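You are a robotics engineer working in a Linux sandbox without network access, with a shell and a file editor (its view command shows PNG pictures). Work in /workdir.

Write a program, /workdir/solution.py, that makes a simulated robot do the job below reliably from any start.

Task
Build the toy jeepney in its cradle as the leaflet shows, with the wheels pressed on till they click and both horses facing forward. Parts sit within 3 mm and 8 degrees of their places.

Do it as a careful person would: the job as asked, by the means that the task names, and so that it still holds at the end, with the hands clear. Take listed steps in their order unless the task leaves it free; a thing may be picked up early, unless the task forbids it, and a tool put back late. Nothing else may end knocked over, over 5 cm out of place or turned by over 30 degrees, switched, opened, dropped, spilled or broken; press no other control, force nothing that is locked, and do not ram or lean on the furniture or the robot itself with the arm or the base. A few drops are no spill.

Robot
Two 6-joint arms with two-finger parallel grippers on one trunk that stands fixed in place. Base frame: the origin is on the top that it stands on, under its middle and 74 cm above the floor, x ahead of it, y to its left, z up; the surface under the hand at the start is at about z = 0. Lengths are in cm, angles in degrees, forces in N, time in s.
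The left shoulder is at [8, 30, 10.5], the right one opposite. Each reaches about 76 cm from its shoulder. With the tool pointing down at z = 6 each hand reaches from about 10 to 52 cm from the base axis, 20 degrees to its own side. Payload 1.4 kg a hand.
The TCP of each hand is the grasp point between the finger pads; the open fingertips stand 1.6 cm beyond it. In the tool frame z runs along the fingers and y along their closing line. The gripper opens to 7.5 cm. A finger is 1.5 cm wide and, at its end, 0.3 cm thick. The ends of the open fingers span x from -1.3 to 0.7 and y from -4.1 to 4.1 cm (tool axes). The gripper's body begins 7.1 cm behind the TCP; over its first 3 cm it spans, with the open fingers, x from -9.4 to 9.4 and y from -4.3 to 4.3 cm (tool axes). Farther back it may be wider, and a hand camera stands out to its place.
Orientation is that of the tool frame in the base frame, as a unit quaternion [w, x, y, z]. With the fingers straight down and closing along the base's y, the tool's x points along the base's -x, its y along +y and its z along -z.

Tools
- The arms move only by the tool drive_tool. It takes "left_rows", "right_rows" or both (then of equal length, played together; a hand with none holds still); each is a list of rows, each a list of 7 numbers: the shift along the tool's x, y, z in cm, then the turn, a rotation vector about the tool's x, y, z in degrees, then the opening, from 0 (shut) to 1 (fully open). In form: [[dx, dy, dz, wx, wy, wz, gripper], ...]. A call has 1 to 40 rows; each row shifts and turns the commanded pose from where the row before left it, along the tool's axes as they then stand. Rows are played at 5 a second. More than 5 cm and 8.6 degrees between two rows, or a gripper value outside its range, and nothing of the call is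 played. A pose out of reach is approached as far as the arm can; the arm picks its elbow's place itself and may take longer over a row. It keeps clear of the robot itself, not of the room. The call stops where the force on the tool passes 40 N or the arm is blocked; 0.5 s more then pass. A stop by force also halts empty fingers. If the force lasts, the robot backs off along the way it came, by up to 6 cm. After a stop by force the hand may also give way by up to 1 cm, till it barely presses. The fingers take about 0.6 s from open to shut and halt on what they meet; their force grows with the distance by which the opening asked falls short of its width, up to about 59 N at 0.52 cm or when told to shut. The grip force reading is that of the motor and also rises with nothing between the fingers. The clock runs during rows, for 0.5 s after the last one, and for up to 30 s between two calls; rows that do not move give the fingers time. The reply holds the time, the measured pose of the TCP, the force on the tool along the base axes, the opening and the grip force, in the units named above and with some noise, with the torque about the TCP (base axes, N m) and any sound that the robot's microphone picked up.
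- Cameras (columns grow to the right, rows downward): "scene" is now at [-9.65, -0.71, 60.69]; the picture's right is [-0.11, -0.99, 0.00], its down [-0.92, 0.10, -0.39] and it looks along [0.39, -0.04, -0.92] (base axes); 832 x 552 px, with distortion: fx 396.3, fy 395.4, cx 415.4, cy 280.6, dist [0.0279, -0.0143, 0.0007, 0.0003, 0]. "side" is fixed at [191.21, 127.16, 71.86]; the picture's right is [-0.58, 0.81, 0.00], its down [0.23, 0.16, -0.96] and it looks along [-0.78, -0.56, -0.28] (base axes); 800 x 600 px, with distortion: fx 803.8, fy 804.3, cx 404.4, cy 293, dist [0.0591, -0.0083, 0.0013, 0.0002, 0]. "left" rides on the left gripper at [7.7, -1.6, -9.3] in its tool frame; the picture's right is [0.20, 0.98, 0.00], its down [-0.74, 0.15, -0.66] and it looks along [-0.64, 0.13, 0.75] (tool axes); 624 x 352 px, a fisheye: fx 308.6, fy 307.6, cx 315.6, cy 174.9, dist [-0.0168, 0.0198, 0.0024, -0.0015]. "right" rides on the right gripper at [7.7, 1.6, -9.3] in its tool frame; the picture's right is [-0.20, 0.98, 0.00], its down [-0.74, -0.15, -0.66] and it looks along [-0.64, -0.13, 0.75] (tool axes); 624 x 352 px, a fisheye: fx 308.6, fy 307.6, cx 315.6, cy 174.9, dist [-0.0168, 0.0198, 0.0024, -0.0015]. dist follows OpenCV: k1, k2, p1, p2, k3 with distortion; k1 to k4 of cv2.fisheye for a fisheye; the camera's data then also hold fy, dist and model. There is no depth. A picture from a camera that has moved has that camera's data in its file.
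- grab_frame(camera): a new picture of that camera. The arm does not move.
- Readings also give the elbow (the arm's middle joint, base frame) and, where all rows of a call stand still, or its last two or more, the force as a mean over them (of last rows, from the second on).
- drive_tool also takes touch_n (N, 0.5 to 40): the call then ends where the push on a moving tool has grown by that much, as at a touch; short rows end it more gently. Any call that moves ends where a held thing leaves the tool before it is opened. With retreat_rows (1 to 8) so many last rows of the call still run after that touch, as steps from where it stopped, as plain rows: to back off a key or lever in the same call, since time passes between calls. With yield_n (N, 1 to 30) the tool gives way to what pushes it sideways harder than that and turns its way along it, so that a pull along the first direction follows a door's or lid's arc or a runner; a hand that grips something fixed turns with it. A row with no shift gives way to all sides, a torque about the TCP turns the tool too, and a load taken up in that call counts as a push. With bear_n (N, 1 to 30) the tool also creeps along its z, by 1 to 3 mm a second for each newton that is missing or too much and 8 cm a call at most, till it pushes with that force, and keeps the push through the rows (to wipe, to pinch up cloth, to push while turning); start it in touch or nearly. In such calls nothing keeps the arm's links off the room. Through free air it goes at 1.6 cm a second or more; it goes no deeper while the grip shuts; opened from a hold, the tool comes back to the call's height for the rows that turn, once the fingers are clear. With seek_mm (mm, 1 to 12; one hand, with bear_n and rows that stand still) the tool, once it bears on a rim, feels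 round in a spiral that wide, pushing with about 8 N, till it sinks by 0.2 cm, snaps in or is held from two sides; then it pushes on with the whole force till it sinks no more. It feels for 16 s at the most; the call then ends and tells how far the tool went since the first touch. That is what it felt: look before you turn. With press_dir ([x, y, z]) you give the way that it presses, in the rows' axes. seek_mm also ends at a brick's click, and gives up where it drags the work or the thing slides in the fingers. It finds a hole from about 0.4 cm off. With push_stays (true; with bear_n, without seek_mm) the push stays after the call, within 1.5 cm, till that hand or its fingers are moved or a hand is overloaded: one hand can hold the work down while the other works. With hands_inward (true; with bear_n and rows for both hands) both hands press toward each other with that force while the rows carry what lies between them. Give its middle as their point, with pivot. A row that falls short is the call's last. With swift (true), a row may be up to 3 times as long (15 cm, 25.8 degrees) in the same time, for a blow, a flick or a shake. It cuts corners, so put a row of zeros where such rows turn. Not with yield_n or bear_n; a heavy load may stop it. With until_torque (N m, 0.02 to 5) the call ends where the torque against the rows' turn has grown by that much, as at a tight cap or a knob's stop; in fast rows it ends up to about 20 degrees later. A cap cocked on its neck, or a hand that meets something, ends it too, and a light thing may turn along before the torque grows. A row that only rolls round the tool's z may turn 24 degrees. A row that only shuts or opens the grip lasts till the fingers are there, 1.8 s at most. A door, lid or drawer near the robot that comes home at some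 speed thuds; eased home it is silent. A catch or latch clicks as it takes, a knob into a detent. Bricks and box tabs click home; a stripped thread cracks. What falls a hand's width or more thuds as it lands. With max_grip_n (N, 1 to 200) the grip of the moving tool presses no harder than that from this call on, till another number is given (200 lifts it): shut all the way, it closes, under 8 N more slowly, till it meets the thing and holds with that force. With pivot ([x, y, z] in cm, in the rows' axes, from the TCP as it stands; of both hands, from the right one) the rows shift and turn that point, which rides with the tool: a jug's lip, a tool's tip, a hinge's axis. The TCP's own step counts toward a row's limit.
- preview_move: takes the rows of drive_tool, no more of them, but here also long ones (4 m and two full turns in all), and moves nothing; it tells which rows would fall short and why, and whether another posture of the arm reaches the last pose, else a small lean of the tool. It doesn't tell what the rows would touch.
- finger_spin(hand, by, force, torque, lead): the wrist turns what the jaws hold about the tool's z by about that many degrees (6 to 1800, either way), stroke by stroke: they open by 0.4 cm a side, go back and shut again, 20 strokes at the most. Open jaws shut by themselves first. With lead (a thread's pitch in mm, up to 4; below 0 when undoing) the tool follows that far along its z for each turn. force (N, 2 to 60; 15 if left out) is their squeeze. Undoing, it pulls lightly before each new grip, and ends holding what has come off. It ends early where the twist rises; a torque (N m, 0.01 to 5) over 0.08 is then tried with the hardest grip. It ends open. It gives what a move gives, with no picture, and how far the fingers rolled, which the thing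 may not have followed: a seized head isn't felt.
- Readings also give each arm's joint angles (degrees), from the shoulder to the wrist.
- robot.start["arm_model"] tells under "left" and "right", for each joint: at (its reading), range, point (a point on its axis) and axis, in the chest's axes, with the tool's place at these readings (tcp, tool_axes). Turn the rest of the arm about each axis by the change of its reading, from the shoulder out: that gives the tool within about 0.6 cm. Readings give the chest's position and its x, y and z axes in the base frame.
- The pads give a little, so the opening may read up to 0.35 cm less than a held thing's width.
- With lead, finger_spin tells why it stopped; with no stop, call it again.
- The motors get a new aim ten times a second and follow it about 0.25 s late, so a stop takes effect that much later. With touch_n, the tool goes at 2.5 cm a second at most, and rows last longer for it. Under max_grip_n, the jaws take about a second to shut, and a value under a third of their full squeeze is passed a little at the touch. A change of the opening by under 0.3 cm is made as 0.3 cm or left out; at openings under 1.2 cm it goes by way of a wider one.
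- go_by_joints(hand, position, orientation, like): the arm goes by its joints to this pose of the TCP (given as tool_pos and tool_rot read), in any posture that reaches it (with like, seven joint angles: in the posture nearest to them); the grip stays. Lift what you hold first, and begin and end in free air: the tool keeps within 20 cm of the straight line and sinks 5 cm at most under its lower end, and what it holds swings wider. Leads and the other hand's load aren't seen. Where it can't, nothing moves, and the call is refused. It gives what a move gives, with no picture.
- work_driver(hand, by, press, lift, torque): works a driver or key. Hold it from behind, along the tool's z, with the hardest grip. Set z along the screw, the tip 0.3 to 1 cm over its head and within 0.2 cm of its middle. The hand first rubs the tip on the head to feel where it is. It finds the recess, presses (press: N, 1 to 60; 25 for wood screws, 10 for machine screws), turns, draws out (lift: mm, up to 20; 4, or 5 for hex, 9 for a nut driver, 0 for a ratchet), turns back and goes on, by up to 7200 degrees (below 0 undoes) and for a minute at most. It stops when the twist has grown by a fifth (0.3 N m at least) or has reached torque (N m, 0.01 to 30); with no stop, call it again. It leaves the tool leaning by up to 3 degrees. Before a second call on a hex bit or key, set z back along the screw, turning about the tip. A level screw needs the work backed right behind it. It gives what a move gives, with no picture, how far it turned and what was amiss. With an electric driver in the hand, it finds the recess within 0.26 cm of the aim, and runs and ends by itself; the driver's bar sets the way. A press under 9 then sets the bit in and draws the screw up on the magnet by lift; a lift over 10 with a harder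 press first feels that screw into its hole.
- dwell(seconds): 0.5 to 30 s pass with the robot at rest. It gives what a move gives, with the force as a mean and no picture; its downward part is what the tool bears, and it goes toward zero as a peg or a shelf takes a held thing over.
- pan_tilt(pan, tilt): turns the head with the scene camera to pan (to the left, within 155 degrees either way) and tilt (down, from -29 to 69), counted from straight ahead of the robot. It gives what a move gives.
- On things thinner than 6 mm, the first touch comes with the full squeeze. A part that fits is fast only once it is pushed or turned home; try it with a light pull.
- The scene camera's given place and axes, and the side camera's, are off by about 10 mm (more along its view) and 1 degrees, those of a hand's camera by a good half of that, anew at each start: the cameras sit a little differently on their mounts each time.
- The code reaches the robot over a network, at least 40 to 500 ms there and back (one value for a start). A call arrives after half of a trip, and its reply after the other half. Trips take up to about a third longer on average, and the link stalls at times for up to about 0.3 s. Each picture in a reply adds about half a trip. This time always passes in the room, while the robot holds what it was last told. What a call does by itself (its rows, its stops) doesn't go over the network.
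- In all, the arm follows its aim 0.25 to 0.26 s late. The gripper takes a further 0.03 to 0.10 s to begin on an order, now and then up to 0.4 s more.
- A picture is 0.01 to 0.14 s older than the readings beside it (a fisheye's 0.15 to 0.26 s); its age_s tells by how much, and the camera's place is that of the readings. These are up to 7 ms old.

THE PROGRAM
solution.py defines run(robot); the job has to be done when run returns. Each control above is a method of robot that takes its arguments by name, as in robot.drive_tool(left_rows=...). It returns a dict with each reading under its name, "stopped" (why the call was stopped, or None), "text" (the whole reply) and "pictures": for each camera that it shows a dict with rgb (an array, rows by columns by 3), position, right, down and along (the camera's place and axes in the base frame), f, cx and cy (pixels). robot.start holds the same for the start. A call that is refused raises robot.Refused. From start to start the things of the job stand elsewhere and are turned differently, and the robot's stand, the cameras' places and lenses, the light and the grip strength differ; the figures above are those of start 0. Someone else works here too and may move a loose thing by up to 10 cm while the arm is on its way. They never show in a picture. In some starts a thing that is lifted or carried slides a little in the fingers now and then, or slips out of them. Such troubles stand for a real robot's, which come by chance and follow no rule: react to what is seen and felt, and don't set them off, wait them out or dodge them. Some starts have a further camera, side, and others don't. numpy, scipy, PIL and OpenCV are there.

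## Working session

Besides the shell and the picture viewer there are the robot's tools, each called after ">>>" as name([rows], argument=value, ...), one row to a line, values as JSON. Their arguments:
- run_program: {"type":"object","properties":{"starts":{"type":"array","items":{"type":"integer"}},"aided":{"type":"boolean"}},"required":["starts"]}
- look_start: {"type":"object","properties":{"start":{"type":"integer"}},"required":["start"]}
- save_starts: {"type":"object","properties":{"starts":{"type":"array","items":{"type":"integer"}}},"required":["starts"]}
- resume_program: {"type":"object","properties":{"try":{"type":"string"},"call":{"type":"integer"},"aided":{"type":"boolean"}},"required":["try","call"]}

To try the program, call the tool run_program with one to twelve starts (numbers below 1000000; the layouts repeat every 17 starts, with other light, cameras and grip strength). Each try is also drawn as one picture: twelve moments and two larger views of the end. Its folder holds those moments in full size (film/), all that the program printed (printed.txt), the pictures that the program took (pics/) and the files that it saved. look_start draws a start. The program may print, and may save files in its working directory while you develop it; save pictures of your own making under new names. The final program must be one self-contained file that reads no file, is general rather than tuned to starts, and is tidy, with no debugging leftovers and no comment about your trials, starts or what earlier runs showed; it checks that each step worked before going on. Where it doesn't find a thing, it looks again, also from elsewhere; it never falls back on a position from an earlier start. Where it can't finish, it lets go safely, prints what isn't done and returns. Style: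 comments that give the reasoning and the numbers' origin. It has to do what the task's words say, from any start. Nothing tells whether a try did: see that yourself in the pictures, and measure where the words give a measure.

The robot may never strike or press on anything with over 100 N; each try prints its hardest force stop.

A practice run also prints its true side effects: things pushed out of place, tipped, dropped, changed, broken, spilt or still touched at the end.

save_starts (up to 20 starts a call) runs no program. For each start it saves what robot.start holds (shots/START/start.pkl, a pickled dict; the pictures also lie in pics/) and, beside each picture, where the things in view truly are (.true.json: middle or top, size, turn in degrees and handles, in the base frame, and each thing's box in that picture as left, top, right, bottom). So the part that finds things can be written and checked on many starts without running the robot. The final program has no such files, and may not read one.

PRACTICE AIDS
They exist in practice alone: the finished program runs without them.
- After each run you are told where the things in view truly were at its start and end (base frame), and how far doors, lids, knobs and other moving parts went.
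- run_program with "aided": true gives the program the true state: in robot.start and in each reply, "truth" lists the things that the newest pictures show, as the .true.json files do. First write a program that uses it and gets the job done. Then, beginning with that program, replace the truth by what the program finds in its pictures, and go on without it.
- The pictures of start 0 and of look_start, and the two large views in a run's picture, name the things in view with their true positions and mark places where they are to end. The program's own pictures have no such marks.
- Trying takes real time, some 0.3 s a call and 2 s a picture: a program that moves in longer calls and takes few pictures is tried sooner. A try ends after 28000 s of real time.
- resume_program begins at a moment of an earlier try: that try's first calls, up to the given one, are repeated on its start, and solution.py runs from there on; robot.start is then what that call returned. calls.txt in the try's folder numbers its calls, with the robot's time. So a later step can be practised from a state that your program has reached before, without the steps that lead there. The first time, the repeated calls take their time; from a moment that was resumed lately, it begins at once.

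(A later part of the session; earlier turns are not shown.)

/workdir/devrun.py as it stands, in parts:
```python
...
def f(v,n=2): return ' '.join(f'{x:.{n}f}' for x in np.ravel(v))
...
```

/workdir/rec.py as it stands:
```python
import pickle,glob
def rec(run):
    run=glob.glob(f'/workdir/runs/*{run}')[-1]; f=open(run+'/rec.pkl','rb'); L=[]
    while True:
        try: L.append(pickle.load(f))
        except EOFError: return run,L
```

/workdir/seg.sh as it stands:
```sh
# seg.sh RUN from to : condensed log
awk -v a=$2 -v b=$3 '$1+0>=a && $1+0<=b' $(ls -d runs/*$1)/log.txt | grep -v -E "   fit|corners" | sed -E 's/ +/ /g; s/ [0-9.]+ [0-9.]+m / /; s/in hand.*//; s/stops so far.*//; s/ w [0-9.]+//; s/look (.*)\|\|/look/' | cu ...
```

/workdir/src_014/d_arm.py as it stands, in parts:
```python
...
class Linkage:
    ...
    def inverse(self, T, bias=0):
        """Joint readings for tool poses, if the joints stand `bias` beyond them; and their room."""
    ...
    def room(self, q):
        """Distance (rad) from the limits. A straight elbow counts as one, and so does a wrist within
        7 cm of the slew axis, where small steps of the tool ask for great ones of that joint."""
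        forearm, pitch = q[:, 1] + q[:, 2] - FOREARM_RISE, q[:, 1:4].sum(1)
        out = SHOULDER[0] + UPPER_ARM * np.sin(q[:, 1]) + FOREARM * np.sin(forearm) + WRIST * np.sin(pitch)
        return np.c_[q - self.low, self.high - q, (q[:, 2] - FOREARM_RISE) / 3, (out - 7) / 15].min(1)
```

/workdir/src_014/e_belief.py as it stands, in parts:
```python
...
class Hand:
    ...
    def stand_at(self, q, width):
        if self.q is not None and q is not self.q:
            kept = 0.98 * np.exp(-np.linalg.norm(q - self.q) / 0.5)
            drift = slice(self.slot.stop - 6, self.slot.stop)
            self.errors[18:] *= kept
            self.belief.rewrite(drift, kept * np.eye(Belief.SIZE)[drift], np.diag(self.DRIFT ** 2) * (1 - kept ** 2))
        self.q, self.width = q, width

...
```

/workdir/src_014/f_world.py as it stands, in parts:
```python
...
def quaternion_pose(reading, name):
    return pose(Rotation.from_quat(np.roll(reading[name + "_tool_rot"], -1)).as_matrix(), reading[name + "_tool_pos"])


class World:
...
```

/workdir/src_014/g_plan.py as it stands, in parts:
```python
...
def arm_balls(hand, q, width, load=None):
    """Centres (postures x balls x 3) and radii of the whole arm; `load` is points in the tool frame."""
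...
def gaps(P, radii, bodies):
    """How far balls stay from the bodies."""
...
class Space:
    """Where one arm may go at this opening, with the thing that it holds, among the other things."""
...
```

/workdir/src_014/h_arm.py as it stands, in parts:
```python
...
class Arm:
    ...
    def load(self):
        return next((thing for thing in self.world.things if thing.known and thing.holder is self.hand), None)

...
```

```bash
cd /workdir; export OMP_NUM_THREADS=1 OPENBLAS_NUM_THREADS=1; bash seg.sh 014_start68 171 222 130 | grep -v "look" | head -42; python - <<'E'
from rec import rec
import numpy as np
run,L=rec('014_start68')
for n in [172,174,176,179,180,182,186]:
    k,a,r=L[n]
    if k=='drive_tool': print(n,r['left_tool_pos'],r['left_joint angles'],r['left_elbow'],r['right_joint angles'],[l[:200] for l in r['text'].split('\n') if not l.startswith(('right','truth','chest','head','left_','clock'))])
E
```

```text
 171 MOVE wheel left cost 0.5 grip 0.00 0.05 0.90 | -127.3 127.3 0.0 skew 0 0 0 to chassis
 172 l rows 14 lag -0.73 -2.29 0.06 | 2.0 2.2 5.6 F 1 -7 2 
 174 l rows 4 lag -0.80 -1.99 0.04 | 2.0 2.8 5.9 F -0 -6 2 
 175 l rows 4 lag -1.38 -4.05 0.04 | 3.9 5.6 11.8 F -0 -6 1 
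 176 l rows 4 lag -1.75 -6.16 -0.01 | 5.9 8.5 17.7 F 1 -4 -0 
 177 l rows 5 lag -1.80 -8.46 2.13 | 7.9 11.3 23.6 F 0 -4 1 
 179 l rows 5 lag -0.68 -2.13 2.27 | 1.9 3.1 5.7 F 0 -4 1 
 180 l rows 5 lag -1.02 -4.38 4.48 | 3.9 6.2 11.5 F 0 -3 1 
 181 l rows 5 lag -1.02 -6.72 6.62 | 5.8 9.3 17.2 F -0 -2 0 
 182 l rows 9 lag -0.53 -9.29 10.91 | 7.8 12.5 22.9 F -0 -3 0 
 183 l rows 4 lag 0.19 -11.59 10.60 | 9.7 15.6 28.7 F 0 -2 1 
 183 SETBACK something is in the way of the wheel
 183 MOVE wheel left cost 4.5 grip 0.00 0.05 0.90 | -127.3 127.3 0.0 skew 0 0 0 to chassis
 184 l rows 6 lag -0.28 -11.46 10.77 | 10.1 15.6 28.5 F -2 6 -3 
 186 l rows 17 lag -1.31 -1.09 2.02 | 1.3 2.7 4.9 F 0 1 2 
 187 l rows 4 lag -2.35 -2.27 4.07 | 2.5 5.4 9.8 F 1 0 2 
 188 l rows 4 lag -3.18 -3.58 6.14 | 3.6 8.2 14.6 F 0 1 1 
 189 l rows 6 lag -3.83 -5.03 10.15 | 4.6 10.7 19.2 F -0 -5 1 
 191 l rows 6 lag -1.29 -1.11 3.87 | 0.9 2.5 4.6 F 0 -3 1 
 192 l rows 6 lag -1.27 -1.26 4.04 | 1.2 2.8 4.6 F 0 1 1 
 193 l rows 5 lag -1.17 -1.34 4.09 | 1.3 2.8 4.5 F -1 0 1 
 194 l rows 2 lag -1.31 -1.36 4.02 | 1.1 2.5 4.6 F 1 -2 3 
 194 gripped 4.27 of 4.36 off -0.01 0.10 -0.00 | 0.0 0.4 0.1
 195 l rows 5 lag -1.27 -1.39 3.67 | 1.2 2.5 4.6 F -0 -1 -1 
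 197 l rows 6 lag -0.14 -0.00 0.24 | -0.0 -0.1 0.1 F 1 -5 0 
 199 l rows 3 lag -0.21 0.02 0.24 | -0.1 -0.3 0.2 F 0 -2 1 
 200 hover 0.07 1.40 0.03 | -0.1 -0.1 0.0 
 201 l rows 7 lag 0.02 0.04 0.20 | -0.2 -0.4 0.2 F -0 -4 1 
 201 peck 0.02 0.82 -0.05 | -0.1 -0.1 0.1 aim 0.00 0.00 0.00 
 202 l rows 4 lag 0.76 -0.45 0.12 | 0.7 2.2 0.0 F -2 -6 1 
 202 press 10 -0.10 0.91 -0.17 -0.13 0.42 1.77 -0.10
 203 l rows 5 lag 2.88 -1.23 -0.27 | 2.6 7.7 0.4 F -9 -13 6 heard: snap
 203 press 16 -0.41 1.24 -0.26 -0.08 0.04 0.89 -0.60
 204 l rows 3 lag 0.28 -0.17 0.09 | 0.2 0.7 -0.1 F -1 -0 -3 
 205 l rows 8 lag 0.06 -0.03 0.11 | 0.1 0.3 -0.2 F 1 -1 -2 
 206 MOVE wheel left cost 2.9 grip 0.00 0.05 0.90 | -127.3 127.3 0.0 skew 0 0 0 to chassis
 207 l rows 5 lag -0.83 0.24 0.79 | 0.2 0.1 -0.7 F -2 9 -3 
 209 l rows 4 lag -1.64 0.71 2.60 | 0.6 1.4 -1.2 F 1 -4 2 
 210 l rows 4 lag -2.41 1.19 4.40 | 1.1 2.7 -1.6 F 0 -1 1 
 211 l rows 4 lag -3.13 1.64 6.21 | 1.5 4.0 -2.0 F -1 6 -2 
 212 l rows 5 lag -3.78 2.02 9.15 | 2.0 5.2 -2.4 F -0 7 -2 
 214 l rows 5 lag -0.90 0.42 2.85 | 0.4 1.6 -0.4 F 0 5 -1 
172 [12.28, -9.4, 9.09] [85.7, 31.1, 0.0, 72.3, 71.4, 91.3, -41.7] [7.2, 14.41, 33.1] [-90.0, -20.0, 0.0, 88.3, 78.8, 90.0, -0.4] ['left hand out of reach, approached as far as the arm can: row 12 (row 12: the arm would meet the other arm; short by 0.9 cm and 2.0 degrees)', "left joints allow a turn about the tool's z of: [70.0, 0.0]"]
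174 [12.29, -9.39, 9.08] [85.7, 31.1, 0.0, 72.3, 71.4, 91.3, -41.7] [7.2, 14.41, 33.1] [-90.0, -20.0, 0.0, 88.3, 78.8, 90.0, -0.4] ['left hand out of reach, approached as far as the arm can: row 1 (row 1: the arm would meet the other arm; short by 0.7 cm and 2.0 degrees)', "left joints allow a turn about the tool's z of: [70.0, 0.0]"]
176 [12.29, -9.39, 9.08] [85.7, 31.1, 0.0, 72.4, 71.4, 91.3, -41.7] [7.2, 14.41, 33.1] [-90.0, -20.0, 0.0, 88.3, 78.8, 90.0, -0.4] ['left hand out of reach, approached as far as the arm can: row 1 (row 1: the arm would meet the other arm; short by 0.7 cm and 2.0 degrees)', "left joints allow a turn about the tool's z of: [70.0, 0.0]"]
179 [12.28, -9.38, 9.06] [85.7, 31.1, 0.0, 72.4, 71.4, 91.3, -41.8] [7.2, 14.41, 33.1] [-90.0, -20.0, 0.0, 88.3, 78.8, 90.0, -0.4] ['left hand out of reach, approached as far as the arm can: row 1 (row 1: the arm would meet the other arm; short by 0.7 cm and 2.0 degrees)', "left joints allow a turn about the tool's z of: [70.0, 0.0]"]
180 [12.28, -9.38, 9.05] [85.7, 31.1, 0.0, 72.4, 71.4, 91.3, -41.8] [7.2, 14.41, 33.1] [-90.0, -20.0, 0.0, 88.3, 78.8, 90.0, -0.4] ['left hand out of reach, approached as far as the arm can: row 1 (row 1: the arm would meet the other arm; short by 0.8 cm and 2.0 degrees)', "left joints allow a turn about the tool's z of: [70.0, 0.0]"]
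182 [12.28, -9.37, 9.05] [85.7, 31.1, 0.0, 72.4, 71.4, 91.3, -41.8] [7.2, 14.41, 33.1] [-90.0, -20.0, 0.0, 88.3, 78.8, 90.0, -0.4] ['left hand out of reach, approached as far as the arm can: row 1 (row 1: the arm would meet the other arm; short by 0.7 cm and 1.0 degrees)', "left joints allow a turn about the tool's z of: [70.0, 0.0]"]
186 [11.71, -8.34, 10.93] [86.2, 29.4, 0.0, 70.8, 75.6, 90.8, -42.3] [7.0, 15.1, 33.51] [-90.0, -20.0, 0.0, 88.3, 78.8, 90.0, -0.4] ['left hand out of reach, approached as far as the arm can: row 14 (row 14: the arm would meet the other arm; short by 0.7 cm and 1.0 degrees)', "left joints allow a turn about the tool's z of: [70.0, 0.0]"]
```

```bash
cd /workdir; export OMP_NUM_THREADS=1 OPENBLAS_NUM_THREADS=1; cat > texts.py <<'E'
import glob,re,collections,pickle,sys
C=collections.defaultdict(list)
for d in sorted(glob.glob(f'runs/{sys.argv[1]}_*')):
    fh=open(d+'/rec.pkl','rb'); n=0
    while True:
        try: k,a,r=pickle.load(fh)
        except Exception: break
        if k=='drive_tool':
            for l in r['text'].split('\n'):
                if not l.startswith(('right_','truth','chest','head','left_','clock','left joints','right joints')):
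                    C[re.sub(r'-?[\d.]+','#',l)[:210]].append(f'{d[-2:]}:{n}')
        n+=1
for k,v in sorted(C.items(),key=lambda kv:-len(kv[1])): print(len(v),k,'|',' '.join(v[:8]))
E
python texts.py 014; python texts.py 013 | cut -c1-260
```

```text
53 stops so far: #, the hardest at # N | 76:415 76:416 76:417 76:419 76:421 76:423 76:424 76:425
48 heard: snap | 68:76 68:120 68:203 68:238 70:40 70:102 70:124 70:145
25 left hand out of reach, approached as far as the arm can: row # (row #: the arm would meet the other arm; short by # cm and # degrees) | 68:172 68:174 68:175 68:176 68:177 68:179 68:180 68:181
2 left hand out of reach, approached as far as the arm can: row # (row #: joint # at its end (# is at the shoulder); short by # cm and # degrees) | 68:219 71:335
2 left hand out of reach, approached as far as the arm can: row # (row #: the arm would meet the robot's body; short by # cm and # degrees) | 71:334 72:186
1 left hand out of reach, approached as far as the arm can: row # (row #: the arm is stretched; short by # cm and # degrees) | 71:183
1 stopped in row # (left hand): the held thing left the tool; the commanded pose is now the measured one | 71:300
1 stopped in row # (left hand): the force on the tool passed its limit at # N (the readings are from after the stop); the commanded pose is now the measured one | 76:415
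1 heard: thud | 77:446
369 stops so far: #, the hardest at # N | 34:34 34:35 34:36 34:38 34:40 34:42 34:43 34:45
42 heard: snap | 35:100 35:122 35:141 35:181 36:37 36:189 36:210 36:229
11 left hand out of reach, approached as far as the arm can: row # (row #: joint # at its end (# is at the shoulder); short by # cm and # degrees) | 38:62 41:209 41:211 41:213 41:214 41:216 41:217 41:218
1 stopped in row # (right hand): the force on the tool passed its limit at # N (the readings are from after the stop); the commanded pose is now the measured one | 34:34
1 right hand out of reach, approached as far as the arm can: row # (row #: the arm would meet the robot's body; short by # cm and # degrees) | 34:61
1 left hand out of reach, approached as far as the arm can: row # (row #: the arm would meet the other arm; short by # cm and # degrees) | 41:237
1 heard: pop | 50:77
1 stopped in row # (left hand): the force on the tool passed its limit at # N (the readings are from after the stop); the commanded pose is now the measured one | 50:212
1 left hand out of reach, approached as far as the arm can: row # (row #: the arm is stretched; short by # cm and # degrees) | 50:366
```

```bash
cd /workdir; export OMP_NUM_THREADS=1 OPENBLAS_NUM_THREADS=1; cat > t64.py <<'E'
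from devrun import *
from rec import rec
for name,ns in (('014_start68',[172,186,207,219]),('014_start71',[334,335,183]),('014_start72',[186]),('013_start41',[237,209,211]),('013_start38',[62]),('013_start34',[61]),('014_start76',[414,415,416])):
    run,L=rec(name); W=World(L[0][2]); W.things=[]
    for n in ns:
        k,a,r=L[n]; h='left' if 'left_rows' in a else 'right'
        for nm,H in W.hands.items(): H.stand_at(H.links.inverse(quaternion_pose(r,nm))[0][0],r[nm+'_width'])
        H=W.hands[h]; S=Space(W,H,H.width); c,rad=arm_balls(H,H.q[None],H.width); big=rad>.9
        d=S.other.query(c[0,big])[0]-rad[big]-5; g=gaps(c[0],rad,S.bodies)
        print(name,n,h,f(H.q/DEG,0),f'other {d.min():.1f} ball r {rad[big][d.argmin()]:.1f} at',f(c[0,big][d.argmin()],0),f'fixt {g.min():.1f} at',f(c[0,g.argmin()],0),f'room {H.links.room(H.q[None])[0]/DEG:.1f}',[l.split('(',1)[1][:95] for l in r['text'].split('\n') if 'approached' in l or 'stopped in' in l],len(a[h+'_rows']))
    del L
E
python t64.py; bash seg.sh 014_start76 410 420 130
```

```text
014_start68 172 left -86 31 72 71 1 42 other -0.9 ball r 3.8 at 10 -19 27 fixt 4.0 at 10 -8 7 room 16.6 ['row 12: the arm would meet the other arm; short by 0.9 cm and 2.0 degrees)'] 14
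014_start68 186 left -86 29 71 76 1 42 other -1.1 ball r 3.8 at 9 -18 28 fixt 4.0 at 9 -7 9 room 12.4 ['row 14: the arm would meet the other arm; short by 0.7 cm and 1.0 degrees)'] 17
014_start68 207 left -81 47 44 86 2 53 other 0.4 ball r 3.8 at 14 -23 27 fixt 3.9 at 14 -22 17 room 2.4 ['row 4: the arm would meet the other arm; short by 0.9 cm and 0.0 degrees)'] 5
014_start68 219 left -79 38 47 87 0 55 other 1.4 ball r 3.8 at 15 -20 33 fixt 4.0 at 15 -10 13 room 0.5 ['row 2: joint 4 at its end (1 is at the shoulder); short by 2.2 cm and 1.0 degrees)'] 8
014_start71 334 left 29 -7 130 80 1 11 other 42.4 ball r 5.0 at 5 29 37 fixt 2.6 at 13 33 7 room 8.2 ["row 21: the arm would meet the robot's body; short by 0.3 cm and 3.0 degrees)"] 40
014_start71 335 left 35 1 122 87 -13 -1 other 44.6 ball r 5.0 at 8 31 37 fixt 4.0 at 18 31 9 room 0.5 ['row 5: joint 4 at its end (1 is at the shoulder); short by 1.4 cm and 6.0 degrees)'] 7
014_start71 183 left 2 79 20 21 -1 -89 other 51.0 ball r 5.0 at 24 31 14 fixt 4.0 at 81 29 5 room 1.9 ['row 1: the arm is stretched; short by 1.0 cm and 0.0 degrees)'] 3
014_start72 186 left 49 -40 162 20 -36 37 other 37.1 ball r 5.0 at -4 19 31 fixt 1.6 at 12 39 3 room 13.4 ["row 5: the arm would meet the robot's body; short by 0.7 cm and 0.0 degrees)"] 8
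013_start41 237 left -83 35 45 86 -13 86 other 0.7 ball r 1.7 at 6 -19 28 fixt 4.0 at 11 -12 16 room 1.5 ['row 32: the arm would meet the other arm; short by 0.5 cm and 4.0 degrees)'] 40
013_start41 209 left 97 -6 118 63 -0 -110 other 43.4 ball r 5.0 at 6 29 37 fixt 4.0 at 4 61 8 room 7.6 ['row 2: joint 6 at its end (1 is at the shoulder); short by 0.7 cm and 1.0 degrees)'] 3
013_start41 211 left 97 -6 118 63 -0 -110 other 43.4 ball r 5.0 at 6 29 37 fixt 4.0 at 4 61 8 room 7.7 ['row 1: joint 6 at its end (1 is at the shoulder); short by 0.3 cm and 2.0 degrees)'] 3
013_start38 62 left -11 49 54 71 7 -56 other 42.4 ball r 1.7 at 46 11 12 fixt 4.0 at 54 18 2 room 13.5 ['row 4: joint 4 at its end (1 is at the shoulder); short by 0.6 cm and 2.0 degrees)'] 5
013_start34 61 right -84 -27 129 85 -0 1 other 17.2 ball r 5.0 at 5 -20 34 fixt 3.0 at 3 -38 10 room 3.2 ["row 18: the arm would meet the robot's body; short by 0.9 cm and 4.0 degrees)"] 20
014_start76 414 left -13 64 34 48 26 -58 other 44.3 ball r 5.0 at 26 25 20 fixt 4.0 at 70 20 3 room 6.8 [] 5
014_start76 415 left -13 64 34 48 26 -58 other 44.4 ball r 5.0 at 27 25 20 fixt 4.0 at 69 21 3 room 6.6 ['left hand): the force on the tool passed its limit at 40 N (the readings are from after the sto'] 2
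014_start76 416 left -13 64 33 48 26 -57 other 44.4 ball r 5.0 at 27 25 20 fixt 4.0 at 69 21 3 room 6.6 [] 2
 410 l rows 2 lag -0.40 0.42 -0.26 | 0.3 -0.1 -0.2 F 8 -3 1 
 411 l rows 4 lag -0.02 0.51 0.03 | -0.0 0.2 0.2 F -8 2 -0 
 412 look true 13.6 22.2 2.6 yaw 91 err -0.36 0.16 -0.01
 413 l rows 2 lag -0.07 0.47 -0.09 | -0.1 0.2 0.0 F 8 -2 1 
 414 l rows 5 lag -0.23 0.37 0.00 | 0.1 0.4 0.2 F -12 3 -1 
 415 l rows 2 lag 0.00 0.00 0.00 | 0.0 0.0 0.0 F 10 -4 0 stopped in row 2 (left hand): the force on the tool passed its limit at 4
 415 gripped 0.73 of 0.58 off -0.03 -0.09 -0.02 | 0.4 -0.5 0.1
 416 l rows 2 lag -0.04 -0.07 0.03 | 0.2 -0.0 -0.2 F -3 1 -1 
 417 l rows 4 lag 0.05 -0.04 0.09 | 0.3 0.0 -0.3 F -8 2 -1 
 418 look true 13.2 22.3 4.4 yaw 91 err -0.30 0.27 -0.15
 419 l rows 19 lag -0.07 0.26 0.25 | 0.0 -0.6 0.5 F 3 -1 2 
 420 look true -10.9 1.5 13.0 yaw -1 err -0.11 -0.14 -0.05
```

```bash
cd /workdir; wc -l src/*.py; cat ed.py; cat build.py; cat sol_main.py
```

```text
   178 src/a_geom.py
   139 src/b_kit.py
   275 src/c_vision.py
    75 src/d_arm.py
   184 src/e_belief.py
   201 src/f_world.py
   142 src/g_plan.py
   164 src/h_arm.py
   117 src/i_grips.py
   249 src/j_planner.py
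   236 src/k_scout.py
   118 src/m_seat.py
   317 src/n_builder.py
  2395 total
def sub(f,a,b,n=1):
    f='/workdir/src/'+[x for x in __import__('os').listdir('/workdir/src') if x.startswith(f)][0] if len(f)==1 else f
    s=open(f).read(); assert s.count(a)>=1,(f,a); assert n!=1 or s.count(a)==1,(f,a,s.count(a)); open(f,'w').write(s.replace(a,b))
"""src/*.py -> one self-contained file without the trace lines"""
import glob,re,sys,ast
text=''.join(open(f).read() for f in sorted(glob.glob('/workdir/src/*.py')))
text=re.sub(r'^ *trace\(.*\)\n','',text,flags=re.M); ast.parse(text); assert 'trace("' not in text
open(sys.argv[1] if len(sys.argv)>1 else '/workdir/solution.py','w').write(text); print(text.count('\n'),'lines; longest',max(map(len,text.split('\n'))))
import sys,os; sys.path.insert(0,'/workdir')
os.environ['OMP_NUM_THREADS']=os.environ['OPENBLAS_NUM_THREADS']='1'
import devrun,load
from devrun import *
cv2.setNumThreads(1)
def run(robot):
    main(robot,None,100)
```

```bash
cd /workdir; cat src/m_seat.py
```

```text
# ----------------------------------------------------------------------------------------------
# Bringing a held part into its seat. The play there is 1.5 mm, and friction leaves the arm about
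# as far from where it is sent. So the part pecks at the seat, and each miss improves the next aim.
# ----------------------------------------------------------------------------------------------
def likeliest_hole(misses, sight, across, play):
    """The offset to try next, given those at which the part has met the rim; `across` projects onto
    the ways in which it can miss. Pictures err by 1 mm, and by 1.5 mm more along the line of sight."""
    errors = np.random.default_rng(0).standard_t(4, (250, 4))
    spots = (0.1 * errors[:, :3] + 0.15 * errors[:, 3:] * sight) @ across
    spots = np.vstack([sign * spots[np.linalg.norm(spots, axis=1) < 0.5] for sign in SIDES])
    chance = np.prod(1 - 0.9 * ramp(cdist(spots, misses @ across), 1.3 * play, 0.7 * play), axis=1)
    return spots[(ramp(cdist(spots, spots), 1.6 * play, 0.4 * play) @ chance).argmax()]


class Seating:
    def __init__(self, arm, seat):
        self.arm, self.seat, self.part, self.way = arm, seat, arm.load, unit(way_out_of(seat))
        self.on_axle = abs(self.way @ UP) < 0.5
        self.depth, self.play = (1.05, 0.19) if self.on_axle else (0.8, 0.15)
        self.aside, self.misses, self.lead = np.zeros(3), [], None
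        # The camera sees a panel edge-on and can't tell well where its ends are. So it goes in toe
        # first, slides up to the slot's end and then lowers its heel, as one does by hand.
        on_chassis = seat.holder is not None and seat.holder.kind == "chassis"
        self.toe_first = on_chassis and self.part.kind == "panel"
        self.toe = toe = np.array([7.46 * np.sign(self.part.local[0, 0]) * self.toe_first, 0, 0])
        self.heel_up = shift(toe - 0.5 * unit(toe)) @ pose(rot(3 * DEG * np.cross(UP, unit(toe)))) @ shift(-toe)
        # Such a panel can't miss lengthwise, and nor can the roof.
        lengthwise = seat_pose(seat)[:3, 0] * (on_chassis and self.part.kind in ("panel", "roof"))
        self.across = np.eye(3) - np.outer(self.way, self.way) - np.outer(lengthwise, lengthwise)

    def aim(self, gap, stance=None):
        """The tool's pose with the part `gap` cm short of its seat."""
        stance = self.heel_up if stance is None else stance
        return shift(gap * self.way + self.aside) @ seat_pose(self.seat) @ stance @ inv(self.part.local)

    def offset(self, q):
        """From the seat to the part, with the arm in this posture."""
        return apply(self.arm.hand.pose_at(q) @ self.part.local, self.toe) - apply(seat_pose(self.seat), self.toe)

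    @property
    def short(self):
        return self.offset(self.arm.q) @ self.way

    def lower(self, to, stance=None):
        """Goes down in short steps, so as not to press hard on a rim; False if held up."""
        arm = self.arm
        for _ in range(6):
            before, step = self.short, min(self.short - to, 0.33)
            if step < 0.12 or self.way @ arm.force > 12:
                break
            arm.glide(self.aim(before - step, stance), 0.2)
            trace("seated", self, arm, self.seat)
            if before - self.short < step / 3:
                break
        return self.short < to + 0.27

    def lifted(self):
        """Commands that draw the part straight out and bring it over the present aim."""
        out = shift((self.depth + 0.35 - self.short) * self.way) @ self.arm.hand.pose
        return [self.arm.command_for(T, self.lead) for T in (out, self.aim(self.depth + 0.35))]

    def peck(self):
        """One try; True if the part has gone home. Half of the arm's error at the rim is taken to
        come back the next time: the rest is chance."""
        arm, rise = self.arm, self.lifted() if self.misses else [self.arm.command]
        self.lead = self.lead if self.misses else arm.lead
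        arm.play(rise + between_poses(rise[-1], arm.command_for(self.aim(self.depth - 0.45), self.lead), 0.17, 1))
        trace("peck", self, arm, self.seat)
        met, error, way = arm.q, arm.lead - self.lead, self.way @ arm.reading[:3, :3]
        if self.press() if self.on_axle else self.short < self.depth - 0.1 and self.go_home():
            return True
        self.misses.append(met)
        self.lead += 0.5 * (error - np.r_[way * (error[:3] @ way), 0, 0, 0])
        sight = unit(seat_pose(self.seat)[:3, 3] - arm.hand.camera.pose[:3, 3])
        self.aside = likeliest_hole(np.array([self.offset(q) for q in self.misses]), sight, self.across, self.play)
        return False

    def go_home(self):
        """Lowers the part to the bottom; False if it is held up, or has slid off the rim."""
        arm = self.arm
        if self.toe_first:
            if not self.lower(0.2):
                return False
            slide = arm.line_to(shift(seat_pose(self.seat)[:3, :3] @ unit(self.toe) * 0.8) @ arm.hand.pose, 0.25)
            arm.play(slide + arm.line_to(self.aim(0.25, shift(0.3 * unit(self.toe))), 0.2, slide[-1]))
            trace("seated", self, arm, self.seat)
        if not self.lower(-0.05, np.eye(4)):
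            return False
        astray = self.part.pose[:3, 3] - seat_pose(self.seat)[:3, 3] - self.aside
        if np.linalg.norm(astray @ self.across) > 0.5:
            return False
        if not self.toe_first:
            self.centre(self.aim(self.short + 0.1))
            trace("seated", self, arm, self.seat)
        return True

    def centre(self, T):
        """On its way down, friction leads the arm up to 2 mm aside. That is made up before letting go:
        nothing stops the roof lengthwise, and the play of parts that sit on other parts adds up."""
        middle = apply(self.part.local, self.part.shape.centre)
        for _ in range(5):
            if np.linalg.norm((apply(T, middle) - apply(self.arm.hand.pose, middle))[:2]) > 0.07:
                self.arm.glide(T, 0.2)

    def press(self):
        """Pushes a wheel along its axle, harder and harder, until it is heard to click. Grip and cradle
        give 0.3 mm a newton or more; a wheel that stays shorter than that has missed the axle's tip,
        and a harder push would only tilt the chassis."""
        arm, unloaded, clicks = self.arm, self.arm.reading, self.arm.clicks
        for newtons, within in ((10, 0.25), (16, 0.15), (22, 0), (28, -0.15), (34, 0)):
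            stopped = arm.lean(newtons, -self.way, unloaded)
            trace("press", newtons, self.short, untwist(inv(unloaded) @ arm.reading) / spread(1, 1))
            if stopped or arm.clicks > clicks or not -1.2 < self.short < within:
                break
        arm.relax()
        return arm.clicks > clicks
```

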